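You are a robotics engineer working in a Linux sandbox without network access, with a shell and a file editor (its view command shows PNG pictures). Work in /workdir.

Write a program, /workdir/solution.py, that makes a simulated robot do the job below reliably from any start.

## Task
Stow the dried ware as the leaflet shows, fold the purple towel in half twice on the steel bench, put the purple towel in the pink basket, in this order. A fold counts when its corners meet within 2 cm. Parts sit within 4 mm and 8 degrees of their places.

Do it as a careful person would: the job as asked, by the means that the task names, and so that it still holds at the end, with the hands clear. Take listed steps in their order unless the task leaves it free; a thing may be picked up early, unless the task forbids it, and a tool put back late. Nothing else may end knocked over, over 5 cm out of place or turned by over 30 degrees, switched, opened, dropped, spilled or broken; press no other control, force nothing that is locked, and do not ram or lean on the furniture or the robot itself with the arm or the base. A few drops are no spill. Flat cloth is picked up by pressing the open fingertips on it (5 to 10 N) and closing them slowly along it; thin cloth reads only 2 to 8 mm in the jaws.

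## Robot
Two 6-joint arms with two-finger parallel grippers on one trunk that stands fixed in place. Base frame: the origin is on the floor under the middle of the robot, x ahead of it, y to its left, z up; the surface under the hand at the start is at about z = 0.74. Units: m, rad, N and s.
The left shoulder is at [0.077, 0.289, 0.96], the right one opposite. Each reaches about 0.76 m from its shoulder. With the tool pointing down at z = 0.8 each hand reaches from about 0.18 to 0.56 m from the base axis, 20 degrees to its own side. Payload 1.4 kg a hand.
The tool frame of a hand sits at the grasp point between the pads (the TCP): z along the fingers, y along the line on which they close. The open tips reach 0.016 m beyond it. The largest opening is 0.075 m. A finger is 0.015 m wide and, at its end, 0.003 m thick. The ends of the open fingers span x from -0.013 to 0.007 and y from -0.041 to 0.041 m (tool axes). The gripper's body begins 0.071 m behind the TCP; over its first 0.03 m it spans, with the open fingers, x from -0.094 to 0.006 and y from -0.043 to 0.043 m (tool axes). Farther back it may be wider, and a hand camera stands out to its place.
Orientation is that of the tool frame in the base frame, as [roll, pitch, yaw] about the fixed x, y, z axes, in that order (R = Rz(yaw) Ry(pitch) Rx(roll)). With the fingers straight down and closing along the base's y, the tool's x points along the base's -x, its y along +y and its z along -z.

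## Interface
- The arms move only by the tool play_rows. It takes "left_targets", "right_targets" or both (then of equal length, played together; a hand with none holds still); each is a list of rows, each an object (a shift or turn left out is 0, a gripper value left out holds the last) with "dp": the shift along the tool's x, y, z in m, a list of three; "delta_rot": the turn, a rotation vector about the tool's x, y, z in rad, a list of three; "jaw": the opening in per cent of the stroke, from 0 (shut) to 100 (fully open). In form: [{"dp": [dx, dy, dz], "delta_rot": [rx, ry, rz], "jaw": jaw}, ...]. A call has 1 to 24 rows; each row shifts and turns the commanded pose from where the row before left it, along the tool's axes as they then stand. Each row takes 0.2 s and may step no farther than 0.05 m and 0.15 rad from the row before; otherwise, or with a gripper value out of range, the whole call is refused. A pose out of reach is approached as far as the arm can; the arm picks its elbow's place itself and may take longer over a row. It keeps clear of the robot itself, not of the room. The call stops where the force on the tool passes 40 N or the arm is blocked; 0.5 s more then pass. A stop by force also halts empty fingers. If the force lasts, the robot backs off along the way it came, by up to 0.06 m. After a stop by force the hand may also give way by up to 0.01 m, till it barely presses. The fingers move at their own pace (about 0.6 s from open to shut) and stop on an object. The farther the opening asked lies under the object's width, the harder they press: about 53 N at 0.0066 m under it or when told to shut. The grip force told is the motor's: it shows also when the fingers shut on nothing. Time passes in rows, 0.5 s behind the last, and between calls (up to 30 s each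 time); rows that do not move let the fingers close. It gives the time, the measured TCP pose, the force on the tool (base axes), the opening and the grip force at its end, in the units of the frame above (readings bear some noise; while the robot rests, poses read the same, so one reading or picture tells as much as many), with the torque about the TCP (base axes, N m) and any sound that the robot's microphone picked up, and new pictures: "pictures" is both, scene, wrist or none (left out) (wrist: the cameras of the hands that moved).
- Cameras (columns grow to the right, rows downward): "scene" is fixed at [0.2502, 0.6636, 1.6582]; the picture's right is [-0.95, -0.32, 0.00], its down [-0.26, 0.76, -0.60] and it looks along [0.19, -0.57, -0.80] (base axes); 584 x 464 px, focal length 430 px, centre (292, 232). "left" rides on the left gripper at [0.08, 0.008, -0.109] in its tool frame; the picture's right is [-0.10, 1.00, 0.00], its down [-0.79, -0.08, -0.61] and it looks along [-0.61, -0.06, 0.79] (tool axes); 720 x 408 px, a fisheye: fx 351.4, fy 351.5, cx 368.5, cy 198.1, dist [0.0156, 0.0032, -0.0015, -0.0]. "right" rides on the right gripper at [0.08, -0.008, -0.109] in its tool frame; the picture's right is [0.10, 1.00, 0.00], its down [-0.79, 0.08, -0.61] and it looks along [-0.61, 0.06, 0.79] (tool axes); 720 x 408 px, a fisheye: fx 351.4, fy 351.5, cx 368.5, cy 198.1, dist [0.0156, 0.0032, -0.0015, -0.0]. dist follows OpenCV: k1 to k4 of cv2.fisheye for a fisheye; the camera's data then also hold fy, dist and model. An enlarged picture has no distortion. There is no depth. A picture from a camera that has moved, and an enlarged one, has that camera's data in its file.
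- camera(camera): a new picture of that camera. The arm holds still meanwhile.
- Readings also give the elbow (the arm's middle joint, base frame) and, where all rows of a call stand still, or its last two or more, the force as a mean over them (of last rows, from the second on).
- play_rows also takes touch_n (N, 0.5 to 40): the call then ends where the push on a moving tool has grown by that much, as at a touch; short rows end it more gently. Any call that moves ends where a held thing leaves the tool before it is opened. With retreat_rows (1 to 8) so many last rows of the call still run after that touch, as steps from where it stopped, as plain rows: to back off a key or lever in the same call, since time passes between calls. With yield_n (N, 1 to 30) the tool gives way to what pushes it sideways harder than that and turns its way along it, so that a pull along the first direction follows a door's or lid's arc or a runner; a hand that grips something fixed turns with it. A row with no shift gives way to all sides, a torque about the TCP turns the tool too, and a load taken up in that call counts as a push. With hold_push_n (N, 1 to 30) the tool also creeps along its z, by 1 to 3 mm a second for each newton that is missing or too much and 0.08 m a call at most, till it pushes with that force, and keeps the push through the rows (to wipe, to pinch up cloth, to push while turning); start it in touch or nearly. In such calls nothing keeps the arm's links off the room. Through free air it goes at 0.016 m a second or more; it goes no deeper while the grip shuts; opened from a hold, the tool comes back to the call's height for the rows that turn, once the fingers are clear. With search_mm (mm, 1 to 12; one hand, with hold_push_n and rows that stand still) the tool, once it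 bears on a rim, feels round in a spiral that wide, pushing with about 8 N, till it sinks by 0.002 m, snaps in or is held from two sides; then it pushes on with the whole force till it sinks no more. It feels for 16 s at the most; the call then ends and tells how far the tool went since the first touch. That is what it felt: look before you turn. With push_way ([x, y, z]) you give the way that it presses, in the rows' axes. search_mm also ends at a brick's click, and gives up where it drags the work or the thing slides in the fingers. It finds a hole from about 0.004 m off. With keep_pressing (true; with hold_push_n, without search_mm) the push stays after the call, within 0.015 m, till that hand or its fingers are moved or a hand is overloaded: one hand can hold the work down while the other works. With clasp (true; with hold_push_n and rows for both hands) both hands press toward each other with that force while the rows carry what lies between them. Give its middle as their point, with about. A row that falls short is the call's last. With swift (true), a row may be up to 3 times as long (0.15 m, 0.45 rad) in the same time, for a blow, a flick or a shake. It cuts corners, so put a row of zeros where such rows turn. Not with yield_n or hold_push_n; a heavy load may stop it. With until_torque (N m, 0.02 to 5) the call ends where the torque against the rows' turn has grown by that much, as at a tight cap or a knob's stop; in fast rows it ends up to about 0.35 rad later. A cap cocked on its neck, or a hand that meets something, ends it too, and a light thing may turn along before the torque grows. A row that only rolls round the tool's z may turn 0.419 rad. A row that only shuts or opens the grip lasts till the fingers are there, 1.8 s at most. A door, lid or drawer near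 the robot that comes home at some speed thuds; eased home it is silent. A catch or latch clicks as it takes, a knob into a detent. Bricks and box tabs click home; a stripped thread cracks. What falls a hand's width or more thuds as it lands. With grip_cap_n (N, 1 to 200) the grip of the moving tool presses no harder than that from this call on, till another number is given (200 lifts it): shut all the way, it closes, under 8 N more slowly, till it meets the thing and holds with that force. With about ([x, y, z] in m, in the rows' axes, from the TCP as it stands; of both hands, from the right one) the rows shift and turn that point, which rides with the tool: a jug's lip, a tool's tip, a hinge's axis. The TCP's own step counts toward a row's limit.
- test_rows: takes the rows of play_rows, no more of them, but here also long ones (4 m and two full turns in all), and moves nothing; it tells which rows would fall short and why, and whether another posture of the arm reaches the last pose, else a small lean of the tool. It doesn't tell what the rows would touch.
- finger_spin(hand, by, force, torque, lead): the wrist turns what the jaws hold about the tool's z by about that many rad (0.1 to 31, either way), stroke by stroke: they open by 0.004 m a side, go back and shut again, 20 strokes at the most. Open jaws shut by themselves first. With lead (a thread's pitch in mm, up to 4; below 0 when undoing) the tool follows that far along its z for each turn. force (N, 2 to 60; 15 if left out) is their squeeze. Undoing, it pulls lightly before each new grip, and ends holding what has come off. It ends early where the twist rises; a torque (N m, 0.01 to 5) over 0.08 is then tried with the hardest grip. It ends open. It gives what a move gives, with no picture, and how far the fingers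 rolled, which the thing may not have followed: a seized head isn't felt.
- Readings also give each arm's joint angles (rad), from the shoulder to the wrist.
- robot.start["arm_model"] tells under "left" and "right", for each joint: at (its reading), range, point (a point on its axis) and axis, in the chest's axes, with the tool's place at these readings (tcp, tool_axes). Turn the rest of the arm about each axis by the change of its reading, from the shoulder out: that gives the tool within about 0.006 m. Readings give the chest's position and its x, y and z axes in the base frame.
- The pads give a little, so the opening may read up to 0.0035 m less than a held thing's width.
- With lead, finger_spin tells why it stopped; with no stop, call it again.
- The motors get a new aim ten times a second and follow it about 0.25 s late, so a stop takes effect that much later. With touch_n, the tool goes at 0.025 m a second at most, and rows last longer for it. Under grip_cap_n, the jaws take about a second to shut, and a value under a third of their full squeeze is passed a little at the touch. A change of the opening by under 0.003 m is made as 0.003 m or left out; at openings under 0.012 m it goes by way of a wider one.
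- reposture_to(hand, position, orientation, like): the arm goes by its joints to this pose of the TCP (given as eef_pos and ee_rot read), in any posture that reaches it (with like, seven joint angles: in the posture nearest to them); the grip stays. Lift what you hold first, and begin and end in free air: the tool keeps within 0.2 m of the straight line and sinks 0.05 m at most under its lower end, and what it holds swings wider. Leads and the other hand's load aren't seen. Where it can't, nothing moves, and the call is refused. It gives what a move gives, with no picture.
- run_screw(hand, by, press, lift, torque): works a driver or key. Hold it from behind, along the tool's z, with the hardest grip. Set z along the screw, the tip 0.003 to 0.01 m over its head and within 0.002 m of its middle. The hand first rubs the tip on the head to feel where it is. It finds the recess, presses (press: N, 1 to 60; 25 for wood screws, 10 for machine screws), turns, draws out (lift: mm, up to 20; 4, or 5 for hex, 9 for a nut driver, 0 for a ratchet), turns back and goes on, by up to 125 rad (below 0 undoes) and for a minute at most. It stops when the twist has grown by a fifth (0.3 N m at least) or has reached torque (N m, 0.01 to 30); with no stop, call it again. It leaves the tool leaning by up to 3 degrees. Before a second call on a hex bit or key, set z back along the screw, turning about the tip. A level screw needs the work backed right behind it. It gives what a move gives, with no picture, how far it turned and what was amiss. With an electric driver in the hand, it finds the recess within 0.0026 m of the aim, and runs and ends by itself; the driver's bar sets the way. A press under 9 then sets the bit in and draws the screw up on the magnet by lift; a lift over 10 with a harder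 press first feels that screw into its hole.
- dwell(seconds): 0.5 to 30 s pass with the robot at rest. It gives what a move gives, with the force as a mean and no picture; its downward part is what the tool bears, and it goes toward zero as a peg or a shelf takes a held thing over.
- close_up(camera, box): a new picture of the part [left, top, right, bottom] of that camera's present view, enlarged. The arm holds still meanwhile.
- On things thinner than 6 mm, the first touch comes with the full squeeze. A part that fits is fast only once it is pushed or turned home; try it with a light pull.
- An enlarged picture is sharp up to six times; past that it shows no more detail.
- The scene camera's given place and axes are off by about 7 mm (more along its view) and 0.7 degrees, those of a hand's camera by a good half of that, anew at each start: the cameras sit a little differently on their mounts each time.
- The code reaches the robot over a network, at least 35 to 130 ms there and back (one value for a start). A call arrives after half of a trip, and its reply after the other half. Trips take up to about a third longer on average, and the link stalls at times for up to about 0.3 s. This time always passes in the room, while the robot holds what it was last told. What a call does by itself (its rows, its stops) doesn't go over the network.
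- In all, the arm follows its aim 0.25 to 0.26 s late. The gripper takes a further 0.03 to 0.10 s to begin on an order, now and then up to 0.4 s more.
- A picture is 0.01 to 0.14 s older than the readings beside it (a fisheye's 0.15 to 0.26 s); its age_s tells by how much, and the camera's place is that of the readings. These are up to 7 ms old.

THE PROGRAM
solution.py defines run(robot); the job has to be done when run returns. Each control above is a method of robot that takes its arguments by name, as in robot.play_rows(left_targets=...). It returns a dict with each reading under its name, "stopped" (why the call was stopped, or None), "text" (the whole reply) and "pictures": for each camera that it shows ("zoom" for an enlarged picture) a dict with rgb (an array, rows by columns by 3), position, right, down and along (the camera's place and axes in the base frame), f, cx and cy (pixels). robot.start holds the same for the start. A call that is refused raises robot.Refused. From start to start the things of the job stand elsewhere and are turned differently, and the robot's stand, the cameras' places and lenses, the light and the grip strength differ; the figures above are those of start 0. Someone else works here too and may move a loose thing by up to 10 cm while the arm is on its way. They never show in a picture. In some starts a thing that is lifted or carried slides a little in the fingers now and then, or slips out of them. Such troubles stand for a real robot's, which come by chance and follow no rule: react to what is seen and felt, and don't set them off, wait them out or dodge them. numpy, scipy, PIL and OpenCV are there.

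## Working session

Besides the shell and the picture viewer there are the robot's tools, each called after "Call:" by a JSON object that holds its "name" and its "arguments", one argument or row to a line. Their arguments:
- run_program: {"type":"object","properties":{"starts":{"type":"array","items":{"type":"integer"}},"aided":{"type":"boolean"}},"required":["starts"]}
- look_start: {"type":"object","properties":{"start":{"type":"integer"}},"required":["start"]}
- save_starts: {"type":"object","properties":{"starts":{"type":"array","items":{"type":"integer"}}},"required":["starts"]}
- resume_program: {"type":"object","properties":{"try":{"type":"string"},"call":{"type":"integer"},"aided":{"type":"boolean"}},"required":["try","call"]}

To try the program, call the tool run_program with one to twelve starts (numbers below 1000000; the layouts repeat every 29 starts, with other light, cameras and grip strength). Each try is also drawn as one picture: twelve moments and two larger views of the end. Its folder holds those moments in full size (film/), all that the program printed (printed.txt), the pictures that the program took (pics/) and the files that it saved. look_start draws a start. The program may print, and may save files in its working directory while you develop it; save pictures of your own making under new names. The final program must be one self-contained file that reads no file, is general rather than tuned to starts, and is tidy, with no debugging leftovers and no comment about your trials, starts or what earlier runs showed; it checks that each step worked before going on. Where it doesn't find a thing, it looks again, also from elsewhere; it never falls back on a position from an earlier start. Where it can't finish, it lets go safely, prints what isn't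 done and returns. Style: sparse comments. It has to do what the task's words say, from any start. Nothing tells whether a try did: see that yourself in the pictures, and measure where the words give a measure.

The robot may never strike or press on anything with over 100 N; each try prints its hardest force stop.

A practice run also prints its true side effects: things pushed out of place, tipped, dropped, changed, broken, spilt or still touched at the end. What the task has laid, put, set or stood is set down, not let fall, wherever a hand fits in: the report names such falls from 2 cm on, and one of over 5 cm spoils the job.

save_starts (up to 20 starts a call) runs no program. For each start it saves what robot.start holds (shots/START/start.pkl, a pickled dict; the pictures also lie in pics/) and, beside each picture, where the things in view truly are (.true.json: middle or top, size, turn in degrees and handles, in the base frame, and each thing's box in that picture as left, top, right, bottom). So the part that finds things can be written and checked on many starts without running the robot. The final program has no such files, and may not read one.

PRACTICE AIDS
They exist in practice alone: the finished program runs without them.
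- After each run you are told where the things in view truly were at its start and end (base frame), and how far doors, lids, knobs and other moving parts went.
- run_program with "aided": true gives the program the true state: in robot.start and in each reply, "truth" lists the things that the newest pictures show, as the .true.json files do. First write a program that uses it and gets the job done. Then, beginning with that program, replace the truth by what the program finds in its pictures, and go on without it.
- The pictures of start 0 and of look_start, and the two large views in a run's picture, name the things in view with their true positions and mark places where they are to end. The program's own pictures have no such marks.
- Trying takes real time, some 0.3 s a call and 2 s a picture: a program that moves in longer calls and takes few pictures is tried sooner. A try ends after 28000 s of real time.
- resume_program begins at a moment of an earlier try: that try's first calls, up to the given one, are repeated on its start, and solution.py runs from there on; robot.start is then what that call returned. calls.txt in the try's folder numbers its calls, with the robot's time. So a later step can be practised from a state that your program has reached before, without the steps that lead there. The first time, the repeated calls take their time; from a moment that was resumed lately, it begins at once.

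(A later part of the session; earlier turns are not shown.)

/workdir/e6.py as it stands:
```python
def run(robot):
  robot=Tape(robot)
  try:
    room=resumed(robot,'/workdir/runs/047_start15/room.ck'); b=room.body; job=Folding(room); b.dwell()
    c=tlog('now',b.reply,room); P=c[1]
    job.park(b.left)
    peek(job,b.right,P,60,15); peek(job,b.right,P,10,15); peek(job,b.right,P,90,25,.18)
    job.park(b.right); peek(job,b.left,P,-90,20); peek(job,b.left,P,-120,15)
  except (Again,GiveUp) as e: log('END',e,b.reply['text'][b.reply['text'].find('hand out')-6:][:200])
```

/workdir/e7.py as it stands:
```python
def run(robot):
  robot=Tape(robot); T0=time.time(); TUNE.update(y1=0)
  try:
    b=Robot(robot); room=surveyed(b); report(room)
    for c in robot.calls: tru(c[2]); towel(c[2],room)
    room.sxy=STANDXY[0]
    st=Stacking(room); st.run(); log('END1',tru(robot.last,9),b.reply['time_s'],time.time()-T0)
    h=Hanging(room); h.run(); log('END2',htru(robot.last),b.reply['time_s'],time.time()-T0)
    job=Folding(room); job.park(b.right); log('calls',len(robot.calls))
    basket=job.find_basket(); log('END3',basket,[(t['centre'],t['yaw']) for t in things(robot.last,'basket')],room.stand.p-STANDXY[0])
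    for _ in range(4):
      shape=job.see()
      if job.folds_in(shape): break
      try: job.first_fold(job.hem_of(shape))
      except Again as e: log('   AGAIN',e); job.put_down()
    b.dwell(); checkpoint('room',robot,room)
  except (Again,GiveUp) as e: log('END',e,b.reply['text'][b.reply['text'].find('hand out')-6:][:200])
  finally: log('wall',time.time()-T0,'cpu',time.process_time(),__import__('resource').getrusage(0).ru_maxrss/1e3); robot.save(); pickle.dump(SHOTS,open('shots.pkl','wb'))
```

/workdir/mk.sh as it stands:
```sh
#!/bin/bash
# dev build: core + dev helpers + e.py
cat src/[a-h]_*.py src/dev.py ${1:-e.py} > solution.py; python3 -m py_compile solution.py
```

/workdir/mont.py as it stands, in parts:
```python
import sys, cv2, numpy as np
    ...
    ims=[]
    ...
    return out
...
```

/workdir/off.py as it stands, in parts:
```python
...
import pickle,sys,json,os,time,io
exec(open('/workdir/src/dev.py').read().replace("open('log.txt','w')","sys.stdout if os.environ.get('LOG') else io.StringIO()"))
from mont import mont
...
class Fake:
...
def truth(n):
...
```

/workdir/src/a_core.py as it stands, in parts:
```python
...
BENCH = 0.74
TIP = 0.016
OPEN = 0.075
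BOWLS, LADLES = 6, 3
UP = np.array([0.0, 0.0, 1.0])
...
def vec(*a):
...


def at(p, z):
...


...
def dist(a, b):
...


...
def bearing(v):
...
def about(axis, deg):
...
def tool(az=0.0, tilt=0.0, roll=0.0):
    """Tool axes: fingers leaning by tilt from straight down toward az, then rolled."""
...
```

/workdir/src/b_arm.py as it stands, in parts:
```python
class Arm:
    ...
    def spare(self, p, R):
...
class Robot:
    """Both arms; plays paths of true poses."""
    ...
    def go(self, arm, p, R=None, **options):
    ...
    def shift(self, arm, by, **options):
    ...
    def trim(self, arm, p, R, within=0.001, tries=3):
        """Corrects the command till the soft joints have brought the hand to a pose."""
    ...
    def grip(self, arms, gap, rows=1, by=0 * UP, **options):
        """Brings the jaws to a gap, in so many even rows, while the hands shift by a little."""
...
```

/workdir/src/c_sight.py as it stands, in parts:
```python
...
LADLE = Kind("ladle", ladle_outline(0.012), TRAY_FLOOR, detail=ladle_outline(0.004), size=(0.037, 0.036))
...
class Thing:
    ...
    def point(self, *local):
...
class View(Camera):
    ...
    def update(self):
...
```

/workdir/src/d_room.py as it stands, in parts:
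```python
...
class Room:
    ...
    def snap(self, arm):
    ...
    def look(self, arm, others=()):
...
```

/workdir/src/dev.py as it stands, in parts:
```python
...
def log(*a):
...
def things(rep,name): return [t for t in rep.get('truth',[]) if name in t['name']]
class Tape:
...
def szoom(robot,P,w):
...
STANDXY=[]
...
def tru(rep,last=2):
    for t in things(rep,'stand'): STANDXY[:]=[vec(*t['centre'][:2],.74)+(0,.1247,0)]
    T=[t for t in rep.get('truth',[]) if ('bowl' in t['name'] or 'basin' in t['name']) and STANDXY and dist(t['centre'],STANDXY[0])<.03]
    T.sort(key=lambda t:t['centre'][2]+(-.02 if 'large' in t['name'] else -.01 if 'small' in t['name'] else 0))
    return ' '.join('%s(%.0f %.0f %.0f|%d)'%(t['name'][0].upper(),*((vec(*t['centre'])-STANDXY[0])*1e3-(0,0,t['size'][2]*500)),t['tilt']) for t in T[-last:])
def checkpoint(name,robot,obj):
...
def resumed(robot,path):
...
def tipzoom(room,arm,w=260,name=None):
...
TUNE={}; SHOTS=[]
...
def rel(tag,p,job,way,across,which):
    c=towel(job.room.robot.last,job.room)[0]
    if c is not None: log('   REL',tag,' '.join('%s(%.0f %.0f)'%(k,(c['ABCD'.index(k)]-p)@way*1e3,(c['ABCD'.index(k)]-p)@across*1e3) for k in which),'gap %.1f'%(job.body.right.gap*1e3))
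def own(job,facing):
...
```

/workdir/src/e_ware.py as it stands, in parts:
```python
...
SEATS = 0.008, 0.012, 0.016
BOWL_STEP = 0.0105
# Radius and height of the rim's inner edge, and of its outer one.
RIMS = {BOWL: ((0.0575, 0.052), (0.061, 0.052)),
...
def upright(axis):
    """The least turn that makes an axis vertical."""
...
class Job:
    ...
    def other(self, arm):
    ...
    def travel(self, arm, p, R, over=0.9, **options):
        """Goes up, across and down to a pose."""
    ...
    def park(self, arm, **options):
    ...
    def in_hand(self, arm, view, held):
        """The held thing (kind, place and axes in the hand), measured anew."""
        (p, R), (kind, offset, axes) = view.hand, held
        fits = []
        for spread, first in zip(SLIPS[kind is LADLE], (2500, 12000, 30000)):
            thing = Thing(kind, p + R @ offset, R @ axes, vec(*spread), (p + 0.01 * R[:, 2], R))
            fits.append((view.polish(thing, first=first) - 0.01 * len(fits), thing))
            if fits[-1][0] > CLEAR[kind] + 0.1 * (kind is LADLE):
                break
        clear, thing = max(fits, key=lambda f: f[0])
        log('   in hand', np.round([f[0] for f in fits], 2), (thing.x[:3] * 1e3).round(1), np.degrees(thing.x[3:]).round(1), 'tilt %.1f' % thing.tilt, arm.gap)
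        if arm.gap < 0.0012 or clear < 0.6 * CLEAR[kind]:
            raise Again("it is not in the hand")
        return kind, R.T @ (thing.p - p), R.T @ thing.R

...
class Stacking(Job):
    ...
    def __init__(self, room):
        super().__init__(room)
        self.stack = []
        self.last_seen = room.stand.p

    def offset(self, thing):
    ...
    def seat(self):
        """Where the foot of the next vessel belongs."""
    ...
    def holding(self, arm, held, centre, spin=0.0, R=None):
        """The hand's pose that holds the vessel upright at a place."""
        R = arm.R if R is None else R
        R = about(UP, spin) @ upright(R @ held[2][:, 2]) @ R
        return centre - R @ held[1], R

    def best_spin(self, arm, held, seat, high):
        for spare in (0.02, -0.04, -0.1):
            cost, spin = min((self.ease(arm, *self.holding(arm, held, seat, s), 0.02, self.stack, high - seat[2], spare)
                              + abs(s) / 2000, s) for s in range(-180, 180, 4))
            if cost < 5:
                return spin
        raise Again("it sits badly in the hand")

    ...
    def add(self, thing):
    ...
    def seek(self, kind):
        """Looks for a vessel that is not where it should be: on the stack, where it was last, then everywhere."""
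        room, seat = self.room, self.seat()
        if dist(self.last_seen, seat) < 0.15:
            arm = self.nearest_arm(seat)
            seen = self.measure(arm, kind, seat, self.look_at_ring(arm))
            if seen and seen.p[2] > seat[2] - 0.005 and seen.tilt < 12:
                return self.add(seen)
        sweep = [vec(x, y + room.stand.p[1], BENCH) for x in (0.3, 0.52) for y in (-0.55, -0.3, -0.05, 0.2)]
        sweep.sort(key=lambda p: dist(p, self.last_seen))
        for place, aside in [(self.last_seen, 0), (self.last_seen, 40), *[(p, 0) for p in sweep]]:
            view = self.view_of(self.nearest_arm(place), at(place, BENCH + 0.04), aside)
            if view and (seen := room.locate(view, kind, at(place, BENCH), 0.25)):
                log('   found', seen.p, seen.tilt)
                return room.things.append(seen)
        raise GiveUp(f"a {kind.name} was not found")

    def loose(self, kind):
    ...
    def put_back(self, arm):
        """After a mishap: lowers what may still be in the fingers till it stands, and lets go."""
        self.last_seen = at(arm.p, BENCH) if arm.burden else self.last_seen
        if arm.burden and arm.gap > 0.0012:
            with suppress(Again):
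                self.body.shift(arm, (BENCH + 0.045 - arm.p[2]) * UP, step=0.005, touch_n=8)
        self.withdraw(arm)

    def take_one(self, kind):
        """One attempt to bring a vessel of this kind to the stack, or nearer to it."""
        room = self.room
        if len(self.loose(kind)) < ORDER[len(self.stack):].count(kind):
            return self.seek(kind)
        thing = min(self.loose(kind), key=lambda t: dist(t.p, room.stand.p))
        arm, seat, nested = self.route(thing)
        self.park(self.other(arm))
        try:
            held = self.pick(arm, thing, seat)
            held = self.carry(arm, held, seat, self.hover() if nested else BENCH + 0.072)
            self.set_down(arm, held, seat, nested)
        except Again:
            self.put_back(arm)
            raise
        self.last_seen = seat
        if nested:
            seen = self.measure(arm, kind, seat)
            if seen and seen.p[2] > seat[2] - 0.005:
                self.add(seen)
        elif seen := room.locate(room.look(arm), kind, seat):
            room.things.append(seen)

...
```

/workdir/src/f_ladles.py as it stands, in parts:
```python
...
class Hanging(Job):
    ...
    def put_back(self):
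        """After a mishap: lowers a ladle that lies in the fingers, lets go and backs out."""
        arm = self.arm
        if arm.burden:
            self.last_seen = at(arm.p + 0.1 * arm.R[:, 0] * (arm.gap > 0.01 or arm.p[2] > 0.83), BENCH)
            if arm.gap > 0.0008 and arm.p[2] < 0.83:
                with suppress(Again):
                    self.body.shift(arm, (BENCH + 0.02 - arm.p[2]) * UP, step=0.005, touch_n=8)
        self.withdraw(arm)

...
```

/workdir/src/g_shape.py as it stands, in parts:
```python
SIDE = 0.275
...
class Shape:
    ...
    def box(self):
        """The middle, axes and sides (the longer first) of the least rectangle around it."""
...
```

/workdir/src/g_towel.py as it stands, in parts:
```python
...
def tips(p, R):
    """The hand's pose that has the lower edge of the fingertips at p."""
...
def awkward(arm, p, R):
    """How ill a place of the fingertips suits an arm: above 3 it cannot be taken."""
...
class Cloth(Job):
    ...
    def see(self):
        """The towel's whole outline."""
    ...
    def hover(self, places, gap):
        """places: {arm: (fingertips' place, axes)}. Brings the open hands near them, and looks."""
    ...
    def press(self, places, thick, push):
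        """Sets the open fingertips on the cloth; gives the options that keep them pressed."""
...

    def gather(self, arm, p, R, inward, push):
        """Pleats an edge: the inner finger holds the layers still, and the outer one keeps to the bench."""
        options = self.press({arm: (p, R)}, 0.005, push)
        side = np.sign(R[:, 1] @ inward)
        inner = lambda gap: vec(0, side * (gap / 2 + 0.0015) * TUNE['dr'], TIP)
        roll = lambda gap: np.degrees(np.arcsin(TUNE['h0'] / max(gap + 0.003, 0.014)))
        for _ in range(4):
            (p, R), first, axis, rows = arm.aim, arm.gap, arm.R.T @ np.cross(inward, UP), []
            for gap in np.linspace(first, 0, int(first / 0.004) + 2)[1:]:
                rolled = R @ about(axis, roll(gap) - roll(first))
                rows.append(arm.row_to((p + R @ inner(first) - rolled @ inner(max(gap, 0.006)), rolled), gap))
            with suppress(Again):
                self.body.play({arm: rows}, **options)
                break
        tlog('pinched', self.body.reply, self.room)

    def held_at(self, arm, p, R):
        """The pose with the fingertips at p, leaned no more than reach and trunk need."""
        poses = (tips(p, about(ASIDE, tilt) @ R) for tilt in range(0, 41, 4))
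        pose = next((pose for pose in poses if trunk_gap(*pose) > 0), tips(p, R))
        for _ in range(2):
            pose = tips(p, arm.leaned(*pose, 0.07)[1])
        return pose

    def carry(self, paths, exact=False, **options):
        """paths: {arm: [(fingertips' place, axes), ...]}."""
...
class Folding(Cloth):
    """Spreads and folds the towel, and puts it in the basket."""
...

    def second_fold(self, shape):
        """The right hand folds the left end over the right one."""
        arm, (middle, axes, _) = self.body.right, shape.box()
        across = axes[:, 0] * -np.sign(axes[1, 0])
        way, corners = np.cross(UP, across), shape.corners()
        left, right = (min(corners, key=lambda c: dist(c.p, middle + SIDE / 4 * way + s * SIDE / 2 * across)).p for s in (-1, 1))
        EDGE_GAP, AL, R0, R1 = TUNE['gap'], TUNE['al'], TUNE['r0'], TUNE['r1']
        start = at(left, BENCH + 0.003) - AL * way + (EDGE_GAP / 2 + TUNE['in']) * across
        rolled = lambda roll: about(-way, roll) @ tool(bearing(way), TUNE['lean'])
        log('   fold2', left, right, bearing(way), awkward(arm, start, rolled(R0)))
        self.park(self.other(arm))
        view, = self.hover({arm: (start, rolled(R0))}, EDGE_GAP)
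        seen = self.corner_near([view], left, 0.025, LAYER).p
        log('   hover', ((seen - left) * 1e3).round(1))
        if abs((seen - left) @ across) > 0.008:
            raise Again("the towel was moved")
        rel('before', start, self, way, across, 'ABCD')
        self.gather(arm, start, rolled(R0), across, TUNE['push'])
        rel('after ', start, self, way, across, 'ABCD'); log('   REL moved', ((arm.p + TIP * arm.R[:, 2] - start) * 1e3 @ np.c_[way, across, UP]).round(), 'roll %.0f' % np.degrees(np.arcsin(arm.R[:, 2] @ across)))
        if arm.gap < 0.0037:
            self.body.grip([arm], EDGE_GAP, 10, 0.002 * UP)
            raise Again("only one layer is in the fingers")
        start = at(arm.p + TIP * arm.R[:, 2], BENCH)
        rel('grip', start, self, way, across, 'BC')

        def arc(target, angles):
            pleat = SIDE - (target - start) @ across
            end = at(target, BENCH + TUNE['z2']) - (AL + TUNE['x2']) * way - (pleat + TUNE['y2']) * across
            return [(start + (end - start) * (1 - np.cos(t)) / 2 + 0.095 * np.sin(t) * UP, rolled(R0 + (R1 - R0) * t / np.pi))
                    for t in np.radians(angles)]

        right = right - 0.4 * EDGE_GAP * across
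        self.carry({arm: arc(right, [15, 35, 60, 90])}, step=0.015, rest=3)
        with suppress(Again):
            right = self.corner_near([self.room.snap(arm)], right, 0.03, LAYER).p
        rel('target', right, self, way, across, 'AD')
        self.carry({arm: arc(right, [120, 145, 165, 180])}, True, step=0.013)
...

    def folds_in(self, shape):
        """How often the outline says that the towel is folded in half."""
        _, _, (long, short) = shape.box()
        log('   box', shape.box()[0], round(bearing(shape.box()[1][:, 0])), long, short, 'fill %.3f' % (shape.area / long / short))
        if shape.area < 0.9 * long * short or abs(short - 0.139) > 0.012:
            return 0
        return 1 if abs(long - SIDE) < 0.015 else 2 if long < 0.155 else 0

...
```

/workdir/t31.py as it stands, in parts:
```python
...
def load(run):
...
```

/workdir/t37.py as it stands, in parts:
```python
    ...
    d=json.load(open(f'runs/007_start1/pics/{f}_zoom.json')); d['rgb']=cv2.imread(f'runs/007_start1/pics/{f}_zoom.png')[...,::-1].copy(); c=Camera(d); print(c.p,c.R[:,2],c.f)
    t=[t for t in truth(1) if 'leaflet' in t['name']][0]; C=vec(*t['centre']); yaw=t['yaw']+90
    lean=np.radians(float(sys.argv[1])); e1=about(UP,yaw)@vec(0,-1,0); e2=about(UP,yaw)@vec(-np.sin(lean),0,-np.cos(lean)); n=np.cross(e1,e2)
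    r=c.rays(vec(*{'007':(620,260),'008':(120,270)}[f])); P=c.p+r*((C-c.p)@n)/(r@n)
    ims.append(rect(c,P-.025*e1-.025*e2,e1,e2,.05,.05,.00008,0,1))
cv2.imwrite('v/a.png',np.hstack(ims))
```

View /workdir/v/a.png

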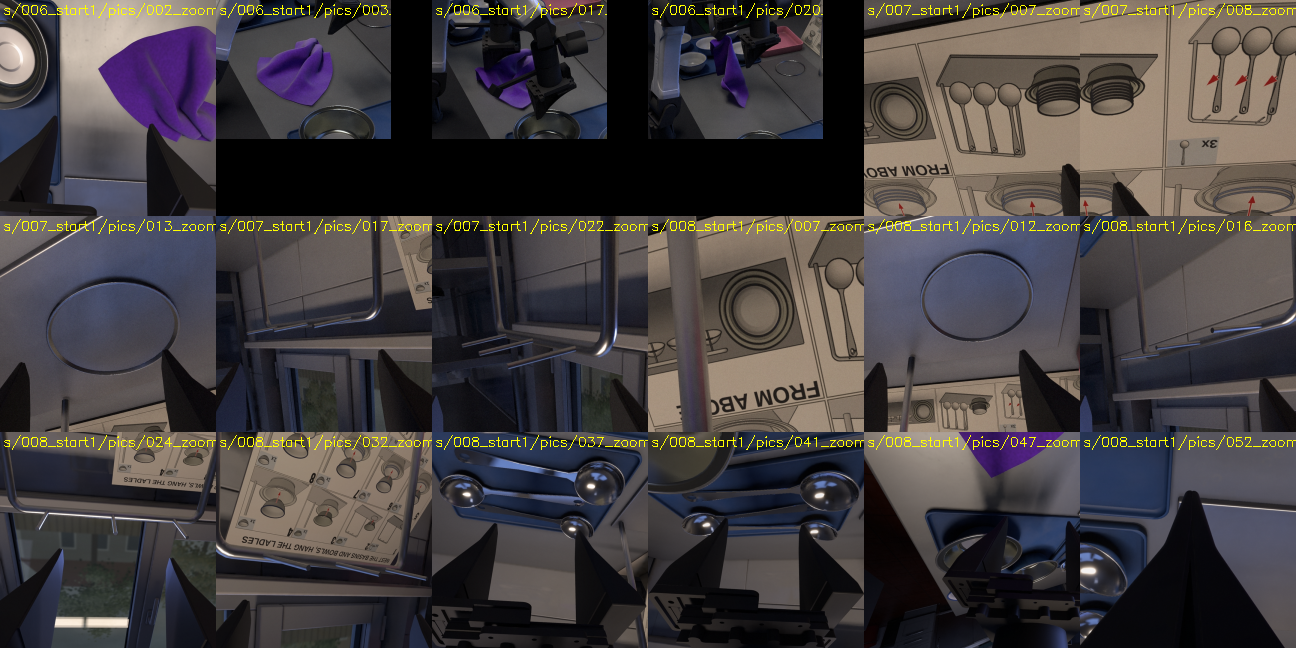

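```bash
cd /workdir && sed -i "s|^for s in (1,).*|LF=[t for c in pickle.load(open('runs/050_start30/tape.pkl','rb'))[1] for t in c[2].get('truth',[]) if 'leaflet' in t['name']][0]; print(LF)|; s|t=\[t for t in truth(1) if 'leaflet' in t\['name'\]\]\[0\]|t=LF|; s|P-.025\*e1-.025\*e2,e1,e2,.05,.05,.00008|P-.04*e1-.045*e2,e1,e2,.08,.08,.000125|" t37.py && python3 t37.py 30
```

```text
Traceback (most recent call last):
  File "/workdir/t37.py", line 2, in <module>
    LF=[t for c in pickle.load(open('runs/050_start30/tape.pkl','rb'))[1] for t in c[2].get('truth',[]) if 'leaflet' in t['name']][0]; print(LF)
       ~~~~~~~~~~~~~~~~~~~~~~~~~~~~~~~~~~~~~~~~~~~~~~~~~~~~~~~~~~~~~~~~~~~~~~~~~~~~~~~~~~~~~~~~~~~~~~~~~~~~~~~~~~~~~~~~~~~~~~~~~~~^^^
IndexError: list index out of range
```

View /workdir/v/a.png

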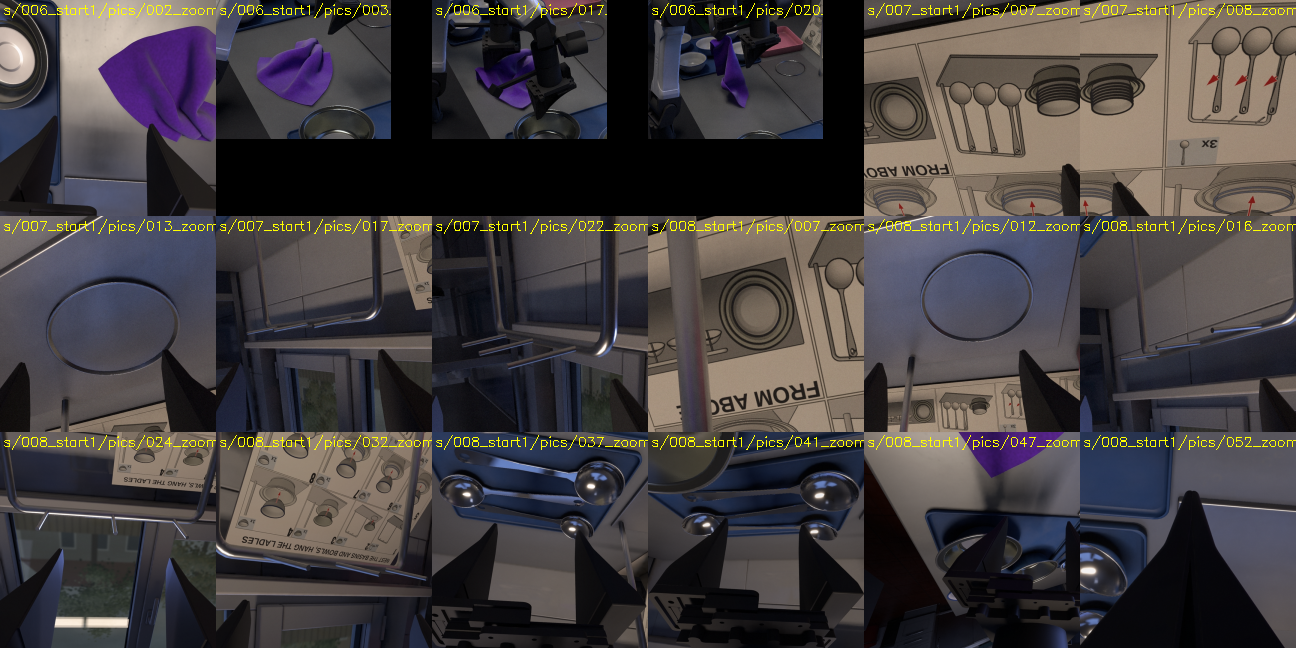

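```bash
cd /workdir && sed -i "s|^LF=.*|LF=dict(centre=[.918,.031,.873],yaw=-87)|" t37.py && python3 t37.py 30 && echo ok
```

```text
[0.6075 0.0429 0.8151] [ 0.8986 -0.3601  0.2506] [1321. 1321.]
[0.6073 0.043  0.8157] [ 0.8987 -0.3601  0.2504] [1252.2 1252.2]
ok
```

View /workdir/v/a.png

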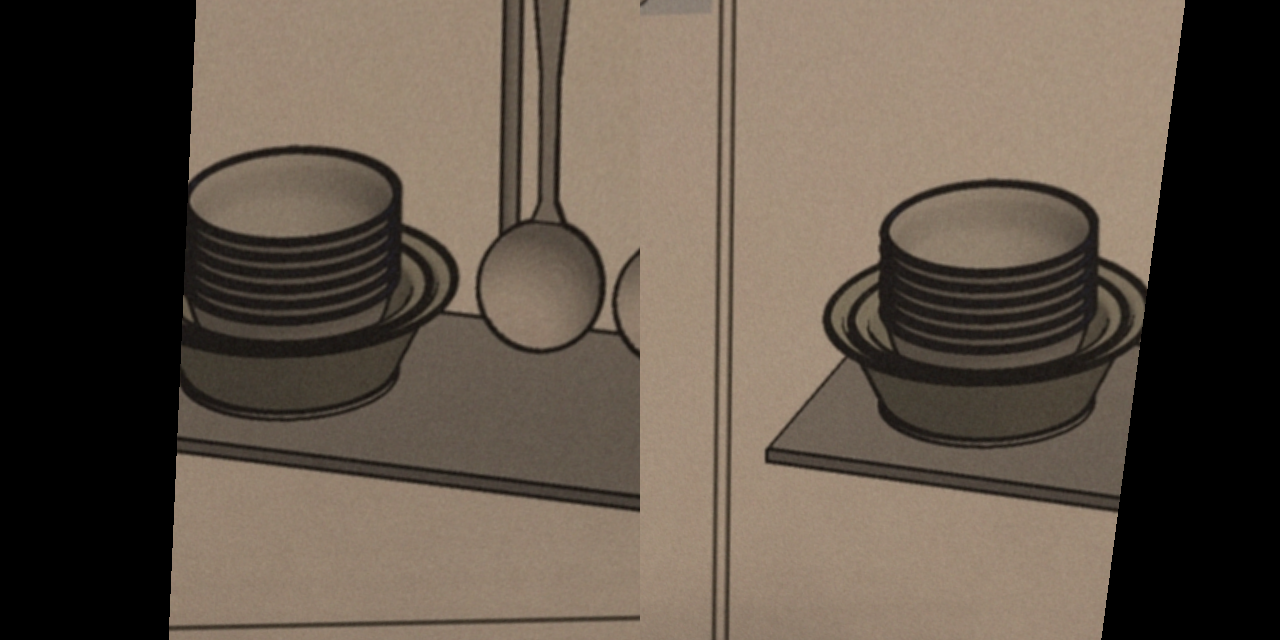

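```bash
cd /workdir && python3 - <<'E'
import cv2,numpy as np
from scipy.signal import find_peaks
im=cv2.imread('v/a.png',0).astype(float)
for x in (985,):
    p=im[170:460,x-5:x+6].mean(1); print(' '.join('%d:%d'%(170+i,v) for i,v in enumerate(p) if i%2==0 and (i<24 or 90<i<226 or i>260)))
    print(170+find_peaks(p,prominence=8)[0],170+find_peaks(-p,prominence=8)[0])
for y in (226,230,234,316,320):
    r=im[y,800:1140]; d=np.flatnonzero(r<85); print(y,800+d[0],800+d[-1])
E
python3 - <<'E'
import pickle,glob,numpy as np
D=[]
for f in sorted(glob.glob('/workdir/runs/050_*/tape.pkl')+glob.glob('/workdir/runs/016_*/tape.pkl')):
    s,calls=pickle.load(open(f,'rb'))
    for n,k,r in calls[::-1]:
        B=[t for t in r.get('truth',[]) if 'bowl' in t['name']]
        if len(B)==6: break
    B.sort(key=lambda t:t['centre'][2]); 
    for i,(a,b) in enumerate(zip(B,B[1:])): D.append((b['yaw']-a['yaw'],(b['centre'][2]-a['centre'][2])*1e3,i))
D=np.array(D)
best=[]
for N in range(6,40):
    ph=np.abs((D[:,0]+180/N)%(360/N)-180/N); A=np.c_[np.ones(len(D)),ph]; x,res=np.linalg.lstsq(A,D[:,1],rcond=None)[:2]; best.append((round(float(np.sqrt(res[0]/len(D))),2),N,x.round(2)))
print(sorted(best,key=lambda b:b[0])[:3])
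ph=np.abs((D[:,0]+11.25)%22.5-11.25)
for lo in range(0,12,2): m=(ph>=lo)&(ph<lo+2); print(lo,m.sum(),D[m,1].mean().round(1))
E
```

```text
170:147 172:148 174:148 176:147 178:122 180:63 182:30 184:27 186:48 188:96 190:122 192:122 262:127 264:128 266:125 268:81 270:33 272:26 274:28 276:28 278:49 280:75 282:72 284:47 286:28 288:27 290:27 292:35 294:67 296:80 298:61 300:35 302:28 304:29 306:27 308:40 310:69 312:77 314:56 316:30 318:26 320:26 322:25 324:43 326:72 328:76 330:47 332:30 334:28 336:26 338:34 340:63 342:79 344:62 346:33 348:25 350:26 352:27 354:38 356:68 358:76 360:76 362:80 364:81 366:82 368:66 370:37 372:28 374:28 376:28 378:27 380:28 382:28 384:28 386:44 388:64 390:63 392:64 394:65 432:65 434:65 436:55 438:31 440:28 442:60 444:75 446:39 448:47 450:88 452:96 454:96 456:95 458:95
[191 245 281 296 312 327 342 366 396 443] [183 202 271 287 306 321 336 348 378 439 447]
226 881 1098
230 880 1098
234 879 1098
316 823 1135
320 823 1133
[(0.6, 16, array([9.7 , 0.26])), (1.02, 32, array([10.23,  0.37])), (1.15, 7, array([11.49, -0.04]))]
0 20 9.7
2 4 10.7
4 6 11.2
6 6 11.8
8 12 12.0
10 7 12.1
```

```bash
cd /workdir
python3 - <<'E'
from off import *
print([sorted({t['yaw'] for t in truth(n) if 'bowl' in t['name'] or 'basin' in t['name']}) for n in range(29)])
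for f in sorted(glob.glob('/workdir/runs/050_*/tape.pkl')+glob.glob('/workdir/runs/01[3-7]_*/tape.pkl')):
    s,calls=pickle.load(open(f,'rb')); seen=set(); out=[]
    for i,(n,k,r) in enumerate(calls):
        for t in r.get('truth',[]):
            if ('bowl' in t['name'] or 'basin' in t['name']) and t['foot_top_z'][0]<.7455 and t['tilt']==0 and 'left_finger_gap' in r and min(r['left_finger_gap'],r['right_finger_gap'])>.025:
                key=(t['name'][0],round(t['centre'][0]/.012),round(t['centre'][1]/.012),t['yaw'])
                if key not in seen and i>25: out.append((i,t['name'][0],*t['centre'][:2],t['yaw']))
                seen.add(key)
    print(f[14:-9],out)
E
grep -h "moved [0-9][0-9]" runs/050_*/log.txt runs/01[3-6]*/log.txt -B1 | grep -v "^--" | cut -c1-50 | paste - - 
```

```text
[[-90.0], [-90.0], [-90.0], [-90.0], [-90.0], [-90.0], [-90.0], [-90.0], [-90.0], [-90.0], [-90.0], [-90.0], [-90.0], [-90.0], [-90.0], [-90.0], [-90.0], [-90.0], [-90.0], [-90.0], [-90.0], [-90.0], [-90.0], [-90.0], [-90.0], [-90.0], [-90.0], [-90.0], [-90.0]]
014_start0 [(124, 'b', 0.461, 0.184, -81.0)]
014_start1 [(421, 'b', 0.413, 0.188, -57.0)]
015_start2 []
015_start6 [(196, 'b', 0.442, 0.272, -94.0)]
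015_start7 []
015_start9 []
016_start33 []
016_start6 []
016_start9 [(27, 'l', 0.483, -0.528, -89.0), (187, 'b', 0.29, 0.157, -91.0)]
017_start33 []
050_start29 []
050_start30 []
050_start31 [(195, 'b', 0.314, 0.238, -90.0)]
050_start34 [(28, 'l', 0.414, -0.588, -91.0)]
050_start35 [(208, 'b', 0.465, 0.445, -87.0)]
050_start36 []
050_start38 [(146, 'b', 0.43, 0.309, -89.0)]
050_start41 []
plan bowl left (40, 1, 0) 311.1	   moved 75.1 tilt 0.6
plan large basin right (70, 1, 0) 56.1	   moved 43.8 tilt 0.8
plan bowl left (200, 1, 0) 233.3	   moved 96.6 tilt 0.3
plan large basin right (80, 1, 0) 28.4	   moved 27.5 tilt 1.0
plan bowl right (30, 1, 0) 101.3	   moved 63.1 tilt 0.9
plan bowl right (40, 1, 0) 109.0	   moved 30.2 tilt 1.0
   moved 0.4 tilt 0.1	   moved 86.9 tilt 1.1
plan large basin right (80, 1, 0) 55.0	   moved 53.9 tilt 0.7
```

```bash
cd /workdir && python3 - <<'E'
import re,glob,numpy as np
for f in sorted(glob.glob('runs/050_*/log.txt')):
    o=[]; prev=''
    for l in open(f):
        m=re.match(r'\s+measure b (\S+) \[\s*(\S+)\s+(\S+)\s*\] z (\S+) tilt (\S+) .*B\((\S+) (\S+) (\S+)\|(\d+)\) (\w*)$',l.strip('\n'))
        if m: g=[float(x) for x in m.groups()[:9]]; o.append('%s%.0f,%.0f,%+.1f'%('' if 'back' in prev else '*',g[1]-g[5],g[2]-g[6],g[3]-g[7]))
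        prev=l
    print(f[9:16],' '.join(o))
E
grep -h -E "near |open |back " runs/050_start38/log.txt | tail -22 | head -15 | cut -c1-120
```

```text
start29 2,2,-0.2 *-0,2,-1.2 *-0,3,-1.1 0,0,-2.5 -0,-0,-1.9 0,1,-0.7 0,-1,-0.7 -0,1,+0.5 *-0,-0,+0.5
start30 0,1,-2.6 *-0,1,-2.2 0,-0,-2.1 *0,1,-1.5 *-0,1,-1.5 -0,-0,-3.3 -0,1,-0.9 -0,-0,-1.0 -0,2,+0.2 *-1,3,+0.7
start31 0,-0,-1.9 *0,-0,-1.3 1,-1,-1.6 *0,0,-0.8 *-2,3,+0.5 *-1,1,-0.8 0,0,-1.5 0,2,-1.0 0,0,-1.0 -0,1,+0.6 *-1,2,+1.9
start34 0,2,-0.7 *0,1,-0.8 0,-0,-1.0 *0,1,-0.8 *-1,0,-0.4 0,-1,-0.9 -0,0,-0.6 0,-1,-1.2 -0,1,+0.3 *-0,0,+1.2
start35 1,0,-2.1 *0,0,-1.5 0,0,+0.7 *-0,1,-0.4 *0,1,+0.1 -1,0,-1.2 -1,1,-0.3 0,-0,-1.6 -0,-1,+0.0 *0,1,+0.3
start36 -0,2,-2.7 0,0,-1.2 1,0,-1.3 -0,1,-0.8 -0,-0,-1.3 -0,1,-0.5 *-0,0,+0.0
start38 -0,1,-0.9 *-0,1,-0.4 -1,0,+0.4 *-0,1,+1.3 *-1,1,+1.2 -1,1,-2.2 0,1,+0.3 -0,1,-0.5 0,1,+0.4 *-1,2,+0.7
start41 0,1,-1.4 0,0,-0.9 -0,1,-1.5 0,2,-2.2 -0,1,+0.2 0,3,+0.2 *-0,4,+1.7
   near  [-0.9  1.3 18.1] [ 4.6 -1.4 -1.6] S(-2 -2 12|0) B(-1 1 18|0)
   open  [ 1.7 -0.8 22.5] [ 4.9 -2.8 -0.2] S(-3 -1 12|0) B(-2 1 17|0)
   back  away [ 0.99 -0.13] [ 5.3 -2.6  0.2] S(-3 -1 12|0) B(-2 1 17|0)
   near  [-1.2  0.6 29.2] [-5.2  2.3 -1.2] B(-2 0 17|0) B(-1 -2 31|0)
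   open  [-0.3  0.  29.2] [ 5.1 -3.1  1.2] B(-2 0 17|0) B(-2 0 26|0)
   back  away [ 0.98 -0.2 ] [ 5.6 -2.4 -0.7] B(-2 0 17|0) B(-2 0 26|0)
   near  [-0.1 -0.4 40.5] [-1.6  1.4 -2.3] B(0 -2 26|0) B(2 -2 43|0)
   open  [ 2.7 -0.5 43.6] [ 4.9 -3.3 -0.4] B(0 -2 26|0) B(0 -2 36|0)
   back  away [ 0.71 -0.71] [ 3.6 -2.1 -1.6] B(0 -2 26|0) B(0 -2 36|0)
   near  [-0.8  0.5 45.4] [ 2.7 -1.2 -0.6] B(0 -2 36|0) B(1 -2 49|0)
   open  [-0.5 -1.8 47. ] [ 6.4 -2.3  0.4] B(0 -2 36|0) B(0 -2 46|0)
   back  away [ 0.98 -0.21] [ 2.4 -1.2 -0.8] B(0 -2 36|0) B(0 -2 46|0)
   near  [ 0.8  0.  60.6] [ 0.  -1.4  0.9] B(0 -2 46|0) B(1 -2 61|0)
   open  [ 3.  -2.  61.9] [ 3.9 -2.9  1.1] B(1 -2 46|0) B(1 -2 59|1)
   back  away [0.97 0.24] [ 5.3 -3.2 -0.3] B(1 -2 46|0) B(1 -2 59|1)
```

```bash
cd /workdir && cat > ed.py <<'E'
def sub(path, a, b, n=1):
    s=open(path).read(); assert s.count(a)>=1, (path,a); open(path,'w').write(s.replace(a,b) if n==0 else s.replace(a,b,n))
def between(path, a, b, new):
    s=open(path).read(); i=s.index(a); j=len(s) if b is None else s.index(b,i); open(path,'w').write(s[:i]+new+s[j:])
E
python3 - <<'E'
from ed import *
W='src/e_ware.py'
sub(W,'BOWL_STEP = 0.0105\n','# The ware nests as deep as the leaflet shows only if it is turned by whole facets.\nBOWL_STEP, FACET = 0.01, 22.5\n')
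sub(W,'''        """The hand's pose that holds the vessel upright at a place."""
        R = arm.R if R is None else R
        R = about(UP, spin) @ upright(R @ held[2][:, 2]) @ R
''','''        """The hand's pose that holds the vessel upright at a place, turned by whole facets."""
        R = arm.R if R is None else R
        R = upright(R @ held[2][:, 2]) @ R
        yaw = bearing(R @ held[2][:, 0])
        R = about(UP, FACET * round((yaw + spin) / FACET) - yaw) @ R
''')
sub(W,'for s in range(-180, 180, 4))','for s in np.arange(-180, 180, FACET))')
sub(W,'''        thing = min(self.loose(kind), key=lambda t: dist(t.p, room.stand.p))
''','''        thing = min(self.loose(kind), key=lambda t: dist(t.p, room.stand.p) + any(dist(t.p, p) < 0.03 for p in self.upset))
''')
sub(W,'''        self.stack = []
''','''        self.stack, self.upset = [], []
''')
sub(W,'''        room, seat = self.room, self.seat()
        if dist(self.last_seen, seat) < 0.15:''','''        room, seat = self.room, self.seat()
        if dist(self.last_seen, seat) < 0.15:''')
sub(W,'''                log('   found', seen.p, seen.tilt)
''','''                log('   found', seen.p, seen.tilt)
                self.upset += [seen.p] * self.dropped
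                self.dropped = False
''')
sub(W,'''        self.last_seen = room.stand.p
''','''        self.last_seen, self.dropped = room.stand.p, False
''')
sub(W,'''        self.last_seen = at(arm.p, BENCH) if arm.burden else self.last_seen
''','''        if arm.burden:
            self.last_seen, self.dropped = at(arm.p, BENCH), True
''')
sub('src/dev.py',"return ' '.join('%s(%.0f %.0f %.0f|%d)'%(t['name'][0].upper(),*((vec(*t['centre'])-STANDXY[0])*1e3-(0,0,t['size'][2]*500)),t['tilt'])","return ' '.join('%s(%.0f %.0f %.0f|%d,%.0f)'%(t['name'][0].upper(),*((vec(*t['centre'])-STANDXY[0])*1e3-(0,0,t['size'][2]*500)),t['tilt'],(t['yaw']+11.25)%22.5-11.25)")
sub(W,"log('   in hand', np.round([f[0] for f in fits], 2),","log('   in hand', ytru(self.room.robot.last, thing), np.round([f[0] for f in fits], 2),")
open('src/dev.py','a').write('''def ytru(rep,thing):
    T=[t for t in rep.get('truth',[]) if ('bowl' in t['name'] or 'basin' in t['name'])]
    if not T or thing.kind is LADLE: return ''
    t=min(T,key=lambda t:np.linalg.norm(vec(*t['centre'])-thing.point(0,0,.027)))
    return 'yawerr %.1f'%((t['yaw']-bearing(thing.R[:,0])+11.25)%22.5-11.25)
''')
sub('e7.py',"[(t['centre'],t['yaw']) for t in things(robot.last,'basket')]","[(t['centre'],t['yaw']) for t in things(robot.last,'pink')]")
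E
grep -E "^ *(3[0-9]|4[0-9]|5[0-9]) " runs/049_start7/calls.txt | head -5 | cut -c1-200; ls runs | grep 049; sed -n '/ far /,$p' runs/049_start7/log.txt | head -24 | cut -c1-170
```

```text
049_start0
049_start1
049_start14
049_start15
049_start2
049_start3
049_start4
049_start6
049_start9grep: runs/049_start7/calls.txt: No such file or directory
sed: can't read runs/049_start7/log.txt: No such file or directory
```

```bash
cd /workdir && for s in 14 4; do sed -n '/ far /,$p' runs/049_start$s/log.txt | head -9 | cut -c1-170; sed -n 38,52p runs/049_start$s/calls.txt | cut -c1-100; done; cat crop.py; python3 - <<'E'
from off import *
b=Robot(Fake(14)); L,R=b.arms; way=vec(1,0,0)
for x in (.36,.38):
  for lane in (-.106,-.09,-.08):
    print(x,lane,'end',[[round(float(R.spare(*tips(vec(x,lane+.125,.765),about(way,r)@tool(0,l)))),2) for r in (-30,-40,-50)] for l in (20,30)],
      'start',[round(float(R.spare(*tips(vec(x,lane-.125,.745),about(way,50)@tool(0,l)))),2) for l in (20,30)],
      'helper',[round(float(L.spare(*tips(vec(x-.01,lane-.085,.745),tool(-90,l)))),2) for l in (20,28,36)])
E
```

```text
   far [0.3998 0.0208 0.743 ] [ 0.3924 -0.2532  0.743 ] 0.37 0.38 0.27413574014411896
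  81.2   carried 388 -254 2 | 395 24 1 | 363 24 12 | 350 -251 13 open 0.52 top 24 gap 2.8 2.4
  85.5   opened 391 -253 2 | 396 23 1 | 394 24 12 | 391 -254 11 open 0.52 top 14 gap 44.8 45.1
  91.1 see 392 -253 2 | 397 23 1 | 395 24 12 | 392 -254 11 open 0.52 top 14 gap 0.0 0.0
   GAPS AD(0 -1 9) BC(-2 1 11)
   box [ 0.3286 -0.1127  0.74  ] 89 0.27691227197647095 0.14040984213352203 fill 0.958
   fold2 [0.3962 0.0229 0.743 ] [ 0.3923 -0.2526  0.743 ] -1.3546524048738033 0
   hover [1.5 0.6 9. ]
   REL before A(27 256) B(26 -20) C(24 -21) D(27 257) gap 47.9
38 65.9 s play_rows
39 67.2 s play_rows
40 69.6 s play_rows
41 72.6 s play_rows
42 77.5 s play_rows
43 77.5 s camera
44 77.6 s camera
45 81.2 s play_rows
46 82.2 s play_rows
47 83.3 s play_rows
48 85.5 s play_rows
49 87.2 s play_rows
50 88.5 s play_rows
51 91.1 s play_rows
52 91.2 s camera
   far [0.415 0.027 0.743] [ 0.4111 -0.2446  0.743 ] 0.5 0.56 0.27167946240708196
  82.7   carried 404 -243 2 | 406 34 1 | 379 34 8 | 367 -243 10 open 0.50 top 25 gap 2.7 2.7
  87.0   opened 408 -241 2 | 411 33 1 | 413 32 13 | 409 -245 11 open 0.50 top 15 gap 45.1 45.1
  92.8 see 408 -241 2 | 411 33 1 | 413 32 13 | 409 -245 11 open 0.50 top 15 gap 0.0 0.0
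   GAPS AD(1 -4 9) BC(2 -1 12)
   box [ 0.3456 -0.107   0.74  ] 90 0.27677440643310547 0.13852599263191223 fill 0.973
   fold2 [0.4132 0.0302 0.743 ] [ 0.4127 -0.2462  0.743 ] -0.4392929078044141 0
   hover [ 0.5 -1.   9. ]
   REL before A(22 250) B(23 -24) C(25 -23) D(23 254) gap 47.8
38 66.3 s play_rows
39 68.0 s play_rows
40 70.4 s play_rows
41 73.5 s play_rows
42 78.5 s play_rows
43 78.7 s camera
44 78.8 s camera
45 82.7 s play_rows
46 83.7 s play_rows
47 84.7 s play_rows
48 87.0 s play_rows
49 88.9 s play_rows
50 90.1 s play_rows
51 92.8 s play_rows
52 92.8 s camera
import cv2,glob,numpy as np,sys
from mont import mont
def crop(f,size=(500,400),most=420):
    im=cv2.imread(f); b,g,r=im.astype(int).transpose(2,0,1); m=(b>1.25*g)&(r>1.05*g)&(b>r)&(b>50)
    m=cv2.morphologyEx(m.astype(np.uint8),cv2.MORPH_OPEN,np.ones((5,5)))
    n,lab,st,ce=cv2.connectedComponentsWithStats(m)
    if n<2: return cv2.resize(im,size)
    k=1+st[1:,4].argmax(); x,y,w,h=st[k,:4]; s=min(max(w,h*1.25)+30,most*im.shape[0]/408)
    c=cv2.getRectSubPix(im,(int(s),int(s*.8)),(float(x+w/2),float(y+h/2))); c=cv2.resize(c,size,interpolation=cv2.INTER_CUBIC)
    return (255*(c/255.)**.7).astype(np.uint8)[::-1,::-1].copy()
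if __name__=='__main__':
    fs=sys.argv[3:]; cv2.imwrite('v/a.png',mont([crop(f) for f in fs],int(sys.argv[1]),float(sys.argv[2]),labels=[f[9:].replace('pics/','') for f in fs]))
0.36 -0.106 end [[0.15, -0.25, -0.59], [0.41, 0.03, -0.32]] start [0.64, 0.5] helper [0.01, 0.38, 0.73]
0.36 -0.09 end [[-0.01, -0.37, -0.76], [0.32, -0.18, -0.48]] start [0.65, 0.47] helper [0.17, 0.54, 0.89]
0.36 -0.08 end [[-0.12, -0.48, -0.87], [0.24, -0.18, -0.59]] start [0.66, 0.46] helper [0.27, 0.63, 0.98]
0.38 -0.106 end [[0.08, -0.32, -0.7], [0.4, -0.07, -0.39]] start [0.64, 0.58] helper [-0.12, 0.24, 0.59]
0.38 -0.09 end [[-0.1, -0.49, -0.87], [0.25, -0.17, -0.57]] start [0.66, 0.55] helper [0.03, 0.39, 0.74]
0.38 -0.08 end [[-0.18, -0.59, -0.98], [0.14, -0.28, -0.68]] start [0.67, 0.54] helper [0.13, 0.49, 0.83]
```

```bash
cd /workdir && cp src/g_towel.py old_g_towel_hook.py && python3 - <<'E'
from ed import *
T='src/g_towel.py'
between(T,'    def gather(self','    def held_at(','''    def slide_jaws(self, arm, gap, still, **options):
        """Brings the jaws to a gap; the finger that lies toward still keeps its place."""
        side = arm.R[:, 1] * np.sign(arm.R[:, 1] @ still)
        for _ in range(3):
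            with suppress(Again):
                change = arm.gap - gap
                return self.body.grip([arm], gap, int(abs(change) / 0.004) + 1, side * change / 2, **options)

    def clamp(self, arm, corner, inward, way, lean, layers):
        """Takes all layers flat between the fingers, by the edge that leaves a corner against way.
        The other hand raises an arch in that edge, and one finger is slid under it."""
        body, helper, thick = self.body, self.other(arm), 0.002 * layers
        P = TUNE
        spot = at(corner, BENCH + 0.002) + P['d'] * inward - (P['far'] + OPEN / 2) * way
        R = min((tool(bearing(-inward), tilt) for tilt in range(0, 41, 4)), key=lambda R: awkward(helper, spot, R) + 0.5 * R[2, 2])
        mouth = at(corner, BENCH) - (P['far'] + P['arch'] / 2) * way
        rolled = about(np.cross(inward, UP), P['roll']) @ tool(bearing(way), lean)
        lower = rolled[:, 1] * -np.sign(rolled[2, 1])
        pose = lambda depth, z: (mouth + depth * inward + z * UP - rolled @ vec(0.003 * np.sign(-rolled[2, 0]), 0, TIP) - (P['gap'] / 2 + 0.0025) * lower, rolled)
        self.travel(arm, *pose(-0.04, 0.05), jaw=P['gap'], rest=3)
        self.room.look(arm)
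        self.hover({helper: (spot, R)}, OPEN)
        rel('before', corner, self, way, inward, 'ABCD')
        options = self.press({helper: (spot, R)}, thick, P['push'])
        slid = at(helper.p + TIP * helper.R[:, 2] - spot, 0)
        rel('pressed', corner, self, way, inward, 'ABCD'); log('   REL slid', (slid * 1e3).round(), 'lean', np.degrees(np.arccos(-R[2, 2])).round())
        self.slide_jaws(helper, P['arch'], way, keep_pressing=True, **options)
        slid = at(helper.p + TIP * helper.R[:, 2] - spot - (OPEN - helper.gap) / 2 * way, 0)
        rel('arched', corner, self, way, inward, 'ABCD'); log('   REL slid', (slid * 1e3).round())
        mouth = mouth + slid
        body.go(arm, *pose(-0.012, 0.008), step=0.015, rest=3)
        body.trim(arm, *pose(-0.012, 0.008), 0.001, 2)
        self.room.snap(arm); P.get('zoom') and tipzoom(self.room, arm)
        body.shift(arm, -(0.008 + P['sink']) * UP, step=0.004, rest=1)
        log('   REL down', ((arm.p - pose(-0.012, 0)[0]) * 1e3).round(1), arm.force)
        body.shift(arm, (0.012 + P['in']) * inward + P['rise'] * UP, step=0.005, rest=1)
        log('   REL in', ((arm.p - pose(P['in'], 0)[0]) * 1e3).round(1), arm.force); rel('scooped', corner, self, way, inward, 'ABCD')
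        P.get('zoom') and tipzoom(self.room, arm)
        self.slide_jaws(helper, OPEN, way, **options)
        rel('flat', corner, self, way, inward, 'ABCD')
        P.get('zoom') and tipzoom(self.room, arm)
        self.slide_jaws(arm, 0, lower)
        rel('shut', corner, self, way, inward, 'ABCD'); log('   REL gap %.1f' % (1e3 * arm.gap))
        P.get('zoom') and tipzoom(self.room, arm)
        body.shift(helper, 0.04 * UP + 0.02 * inward, step=0.015)
        self.park(helper)
        return rolled

''')
between(T,'    def second_fold(self','    def folds_in(','''    def second_fold(self, shape):
        """The right hand folds the right end over the left one."""
        arm, (middle, axes, _), P = self.body.right, shape.box(), TUNE
        across = axes[:, 0] * np.sign(axes[1, 0])
        way, corners = np.cross(across, UP), shape.corners()
        right, left = (min(corners, key=lambda c: dist(c.p, middle + SIDE / 4 * way + s * SIDE / 2 * across)).p for s in (-1, 1))
        R = self.clamp(arm, right, across, way, P['lean'], 2)
        start = arm.p + TIP * arm.R[:, 2]
        rel('grip', start, self, way, across, 'ABCD')

        def arc(target, angles):
            end = at(target, BENCH + P['z2']) - P['al'] * way - P['short'] * across
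            return [(start + (end - start) * (1 - np.cos(t)) / 2 + P['h'] * np.sin(t) * UP,
                     about(way, (P['r1'] - P['roll']) * t / np.pi) @ R) for t in np.radians(angles)]

        self.carry({arm: arc(left, [15, 35, 60, 90])}, step=0.015, rest=3)
        self.room.snap(arm); P.get('zoom') and szoom(self.room.robot, at(middle, 0.8), 0.45)
        rel('top', left, self, way, across, 'ABCD')
        self.carry({arm: arc(left, [120, 145, 165, 180])}, True, step=0.013)
        rel('tips', arm.p + TIP * arm.R[:, 2], self, way, across, 'ABCD')
        P.get('zoom') and tipzoom(self.room, arm)
        self.body.grip([arm], P['g2'], 4)
        rel('open', left, self, way, across, 'ABCD')
        self.body.shift(arm, P['s2'] * across + P['u2'] * UP, step=0.006)
        rel('out', left, self, way, across, 'ABCD')
        self.body.shift(arm, 0.05 * UP, step=0.015)
        self.last_seen = middle + SIDE / 4 * across

''')
sub('src/dev.py',"'%s(%.0f %.0f)'%(k,(c['ABCD'.index(k)]-p)@way*1e3,(c['ABCD'.index(k)]-p)@across*1e3)","'%s(%.0f %.0f %.0f)'%(k,(c['ABCD'.index(k)]-p)@way*1e3,(c['ABCD'.index(k)]-p)@across*1e3,(c['ABCD'.index(k)][2]-.74)*1e3)")
sub('src/dev.py',",'gap %.1f'%(job.body.right.gap*1e3))",")")
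open('e6.py','w').write('''F=dict(zoom=1,d=.055,far=.017,arch=.048,roll=48,gap=.045,push=6,sink=.001,rise=.001,lean=30,z2=.024,al=.041,short=.016,h=.095,r1=-30,g2=.025,s2=.03,u2=.01); F['in']=.014
def run(robot):
  robot=Tape(robot); TUNE.update(F)
  try:
    room=resumed(robot,'/workdir/runs/049_start14/room.ck'); b=room.body; job=Folding(room); job.last_seen=vec(.33,-.11,BENCH)
    job.second_fold(job.see()); job.folds_in(job.see())
  except (Again,GiveUp) as e: log('END',e,b.reply['text'][b.reply['text'].find('hand out')-6:][:200])
''')
E
./mk.sh e6.py
```

```text
(no output)
```

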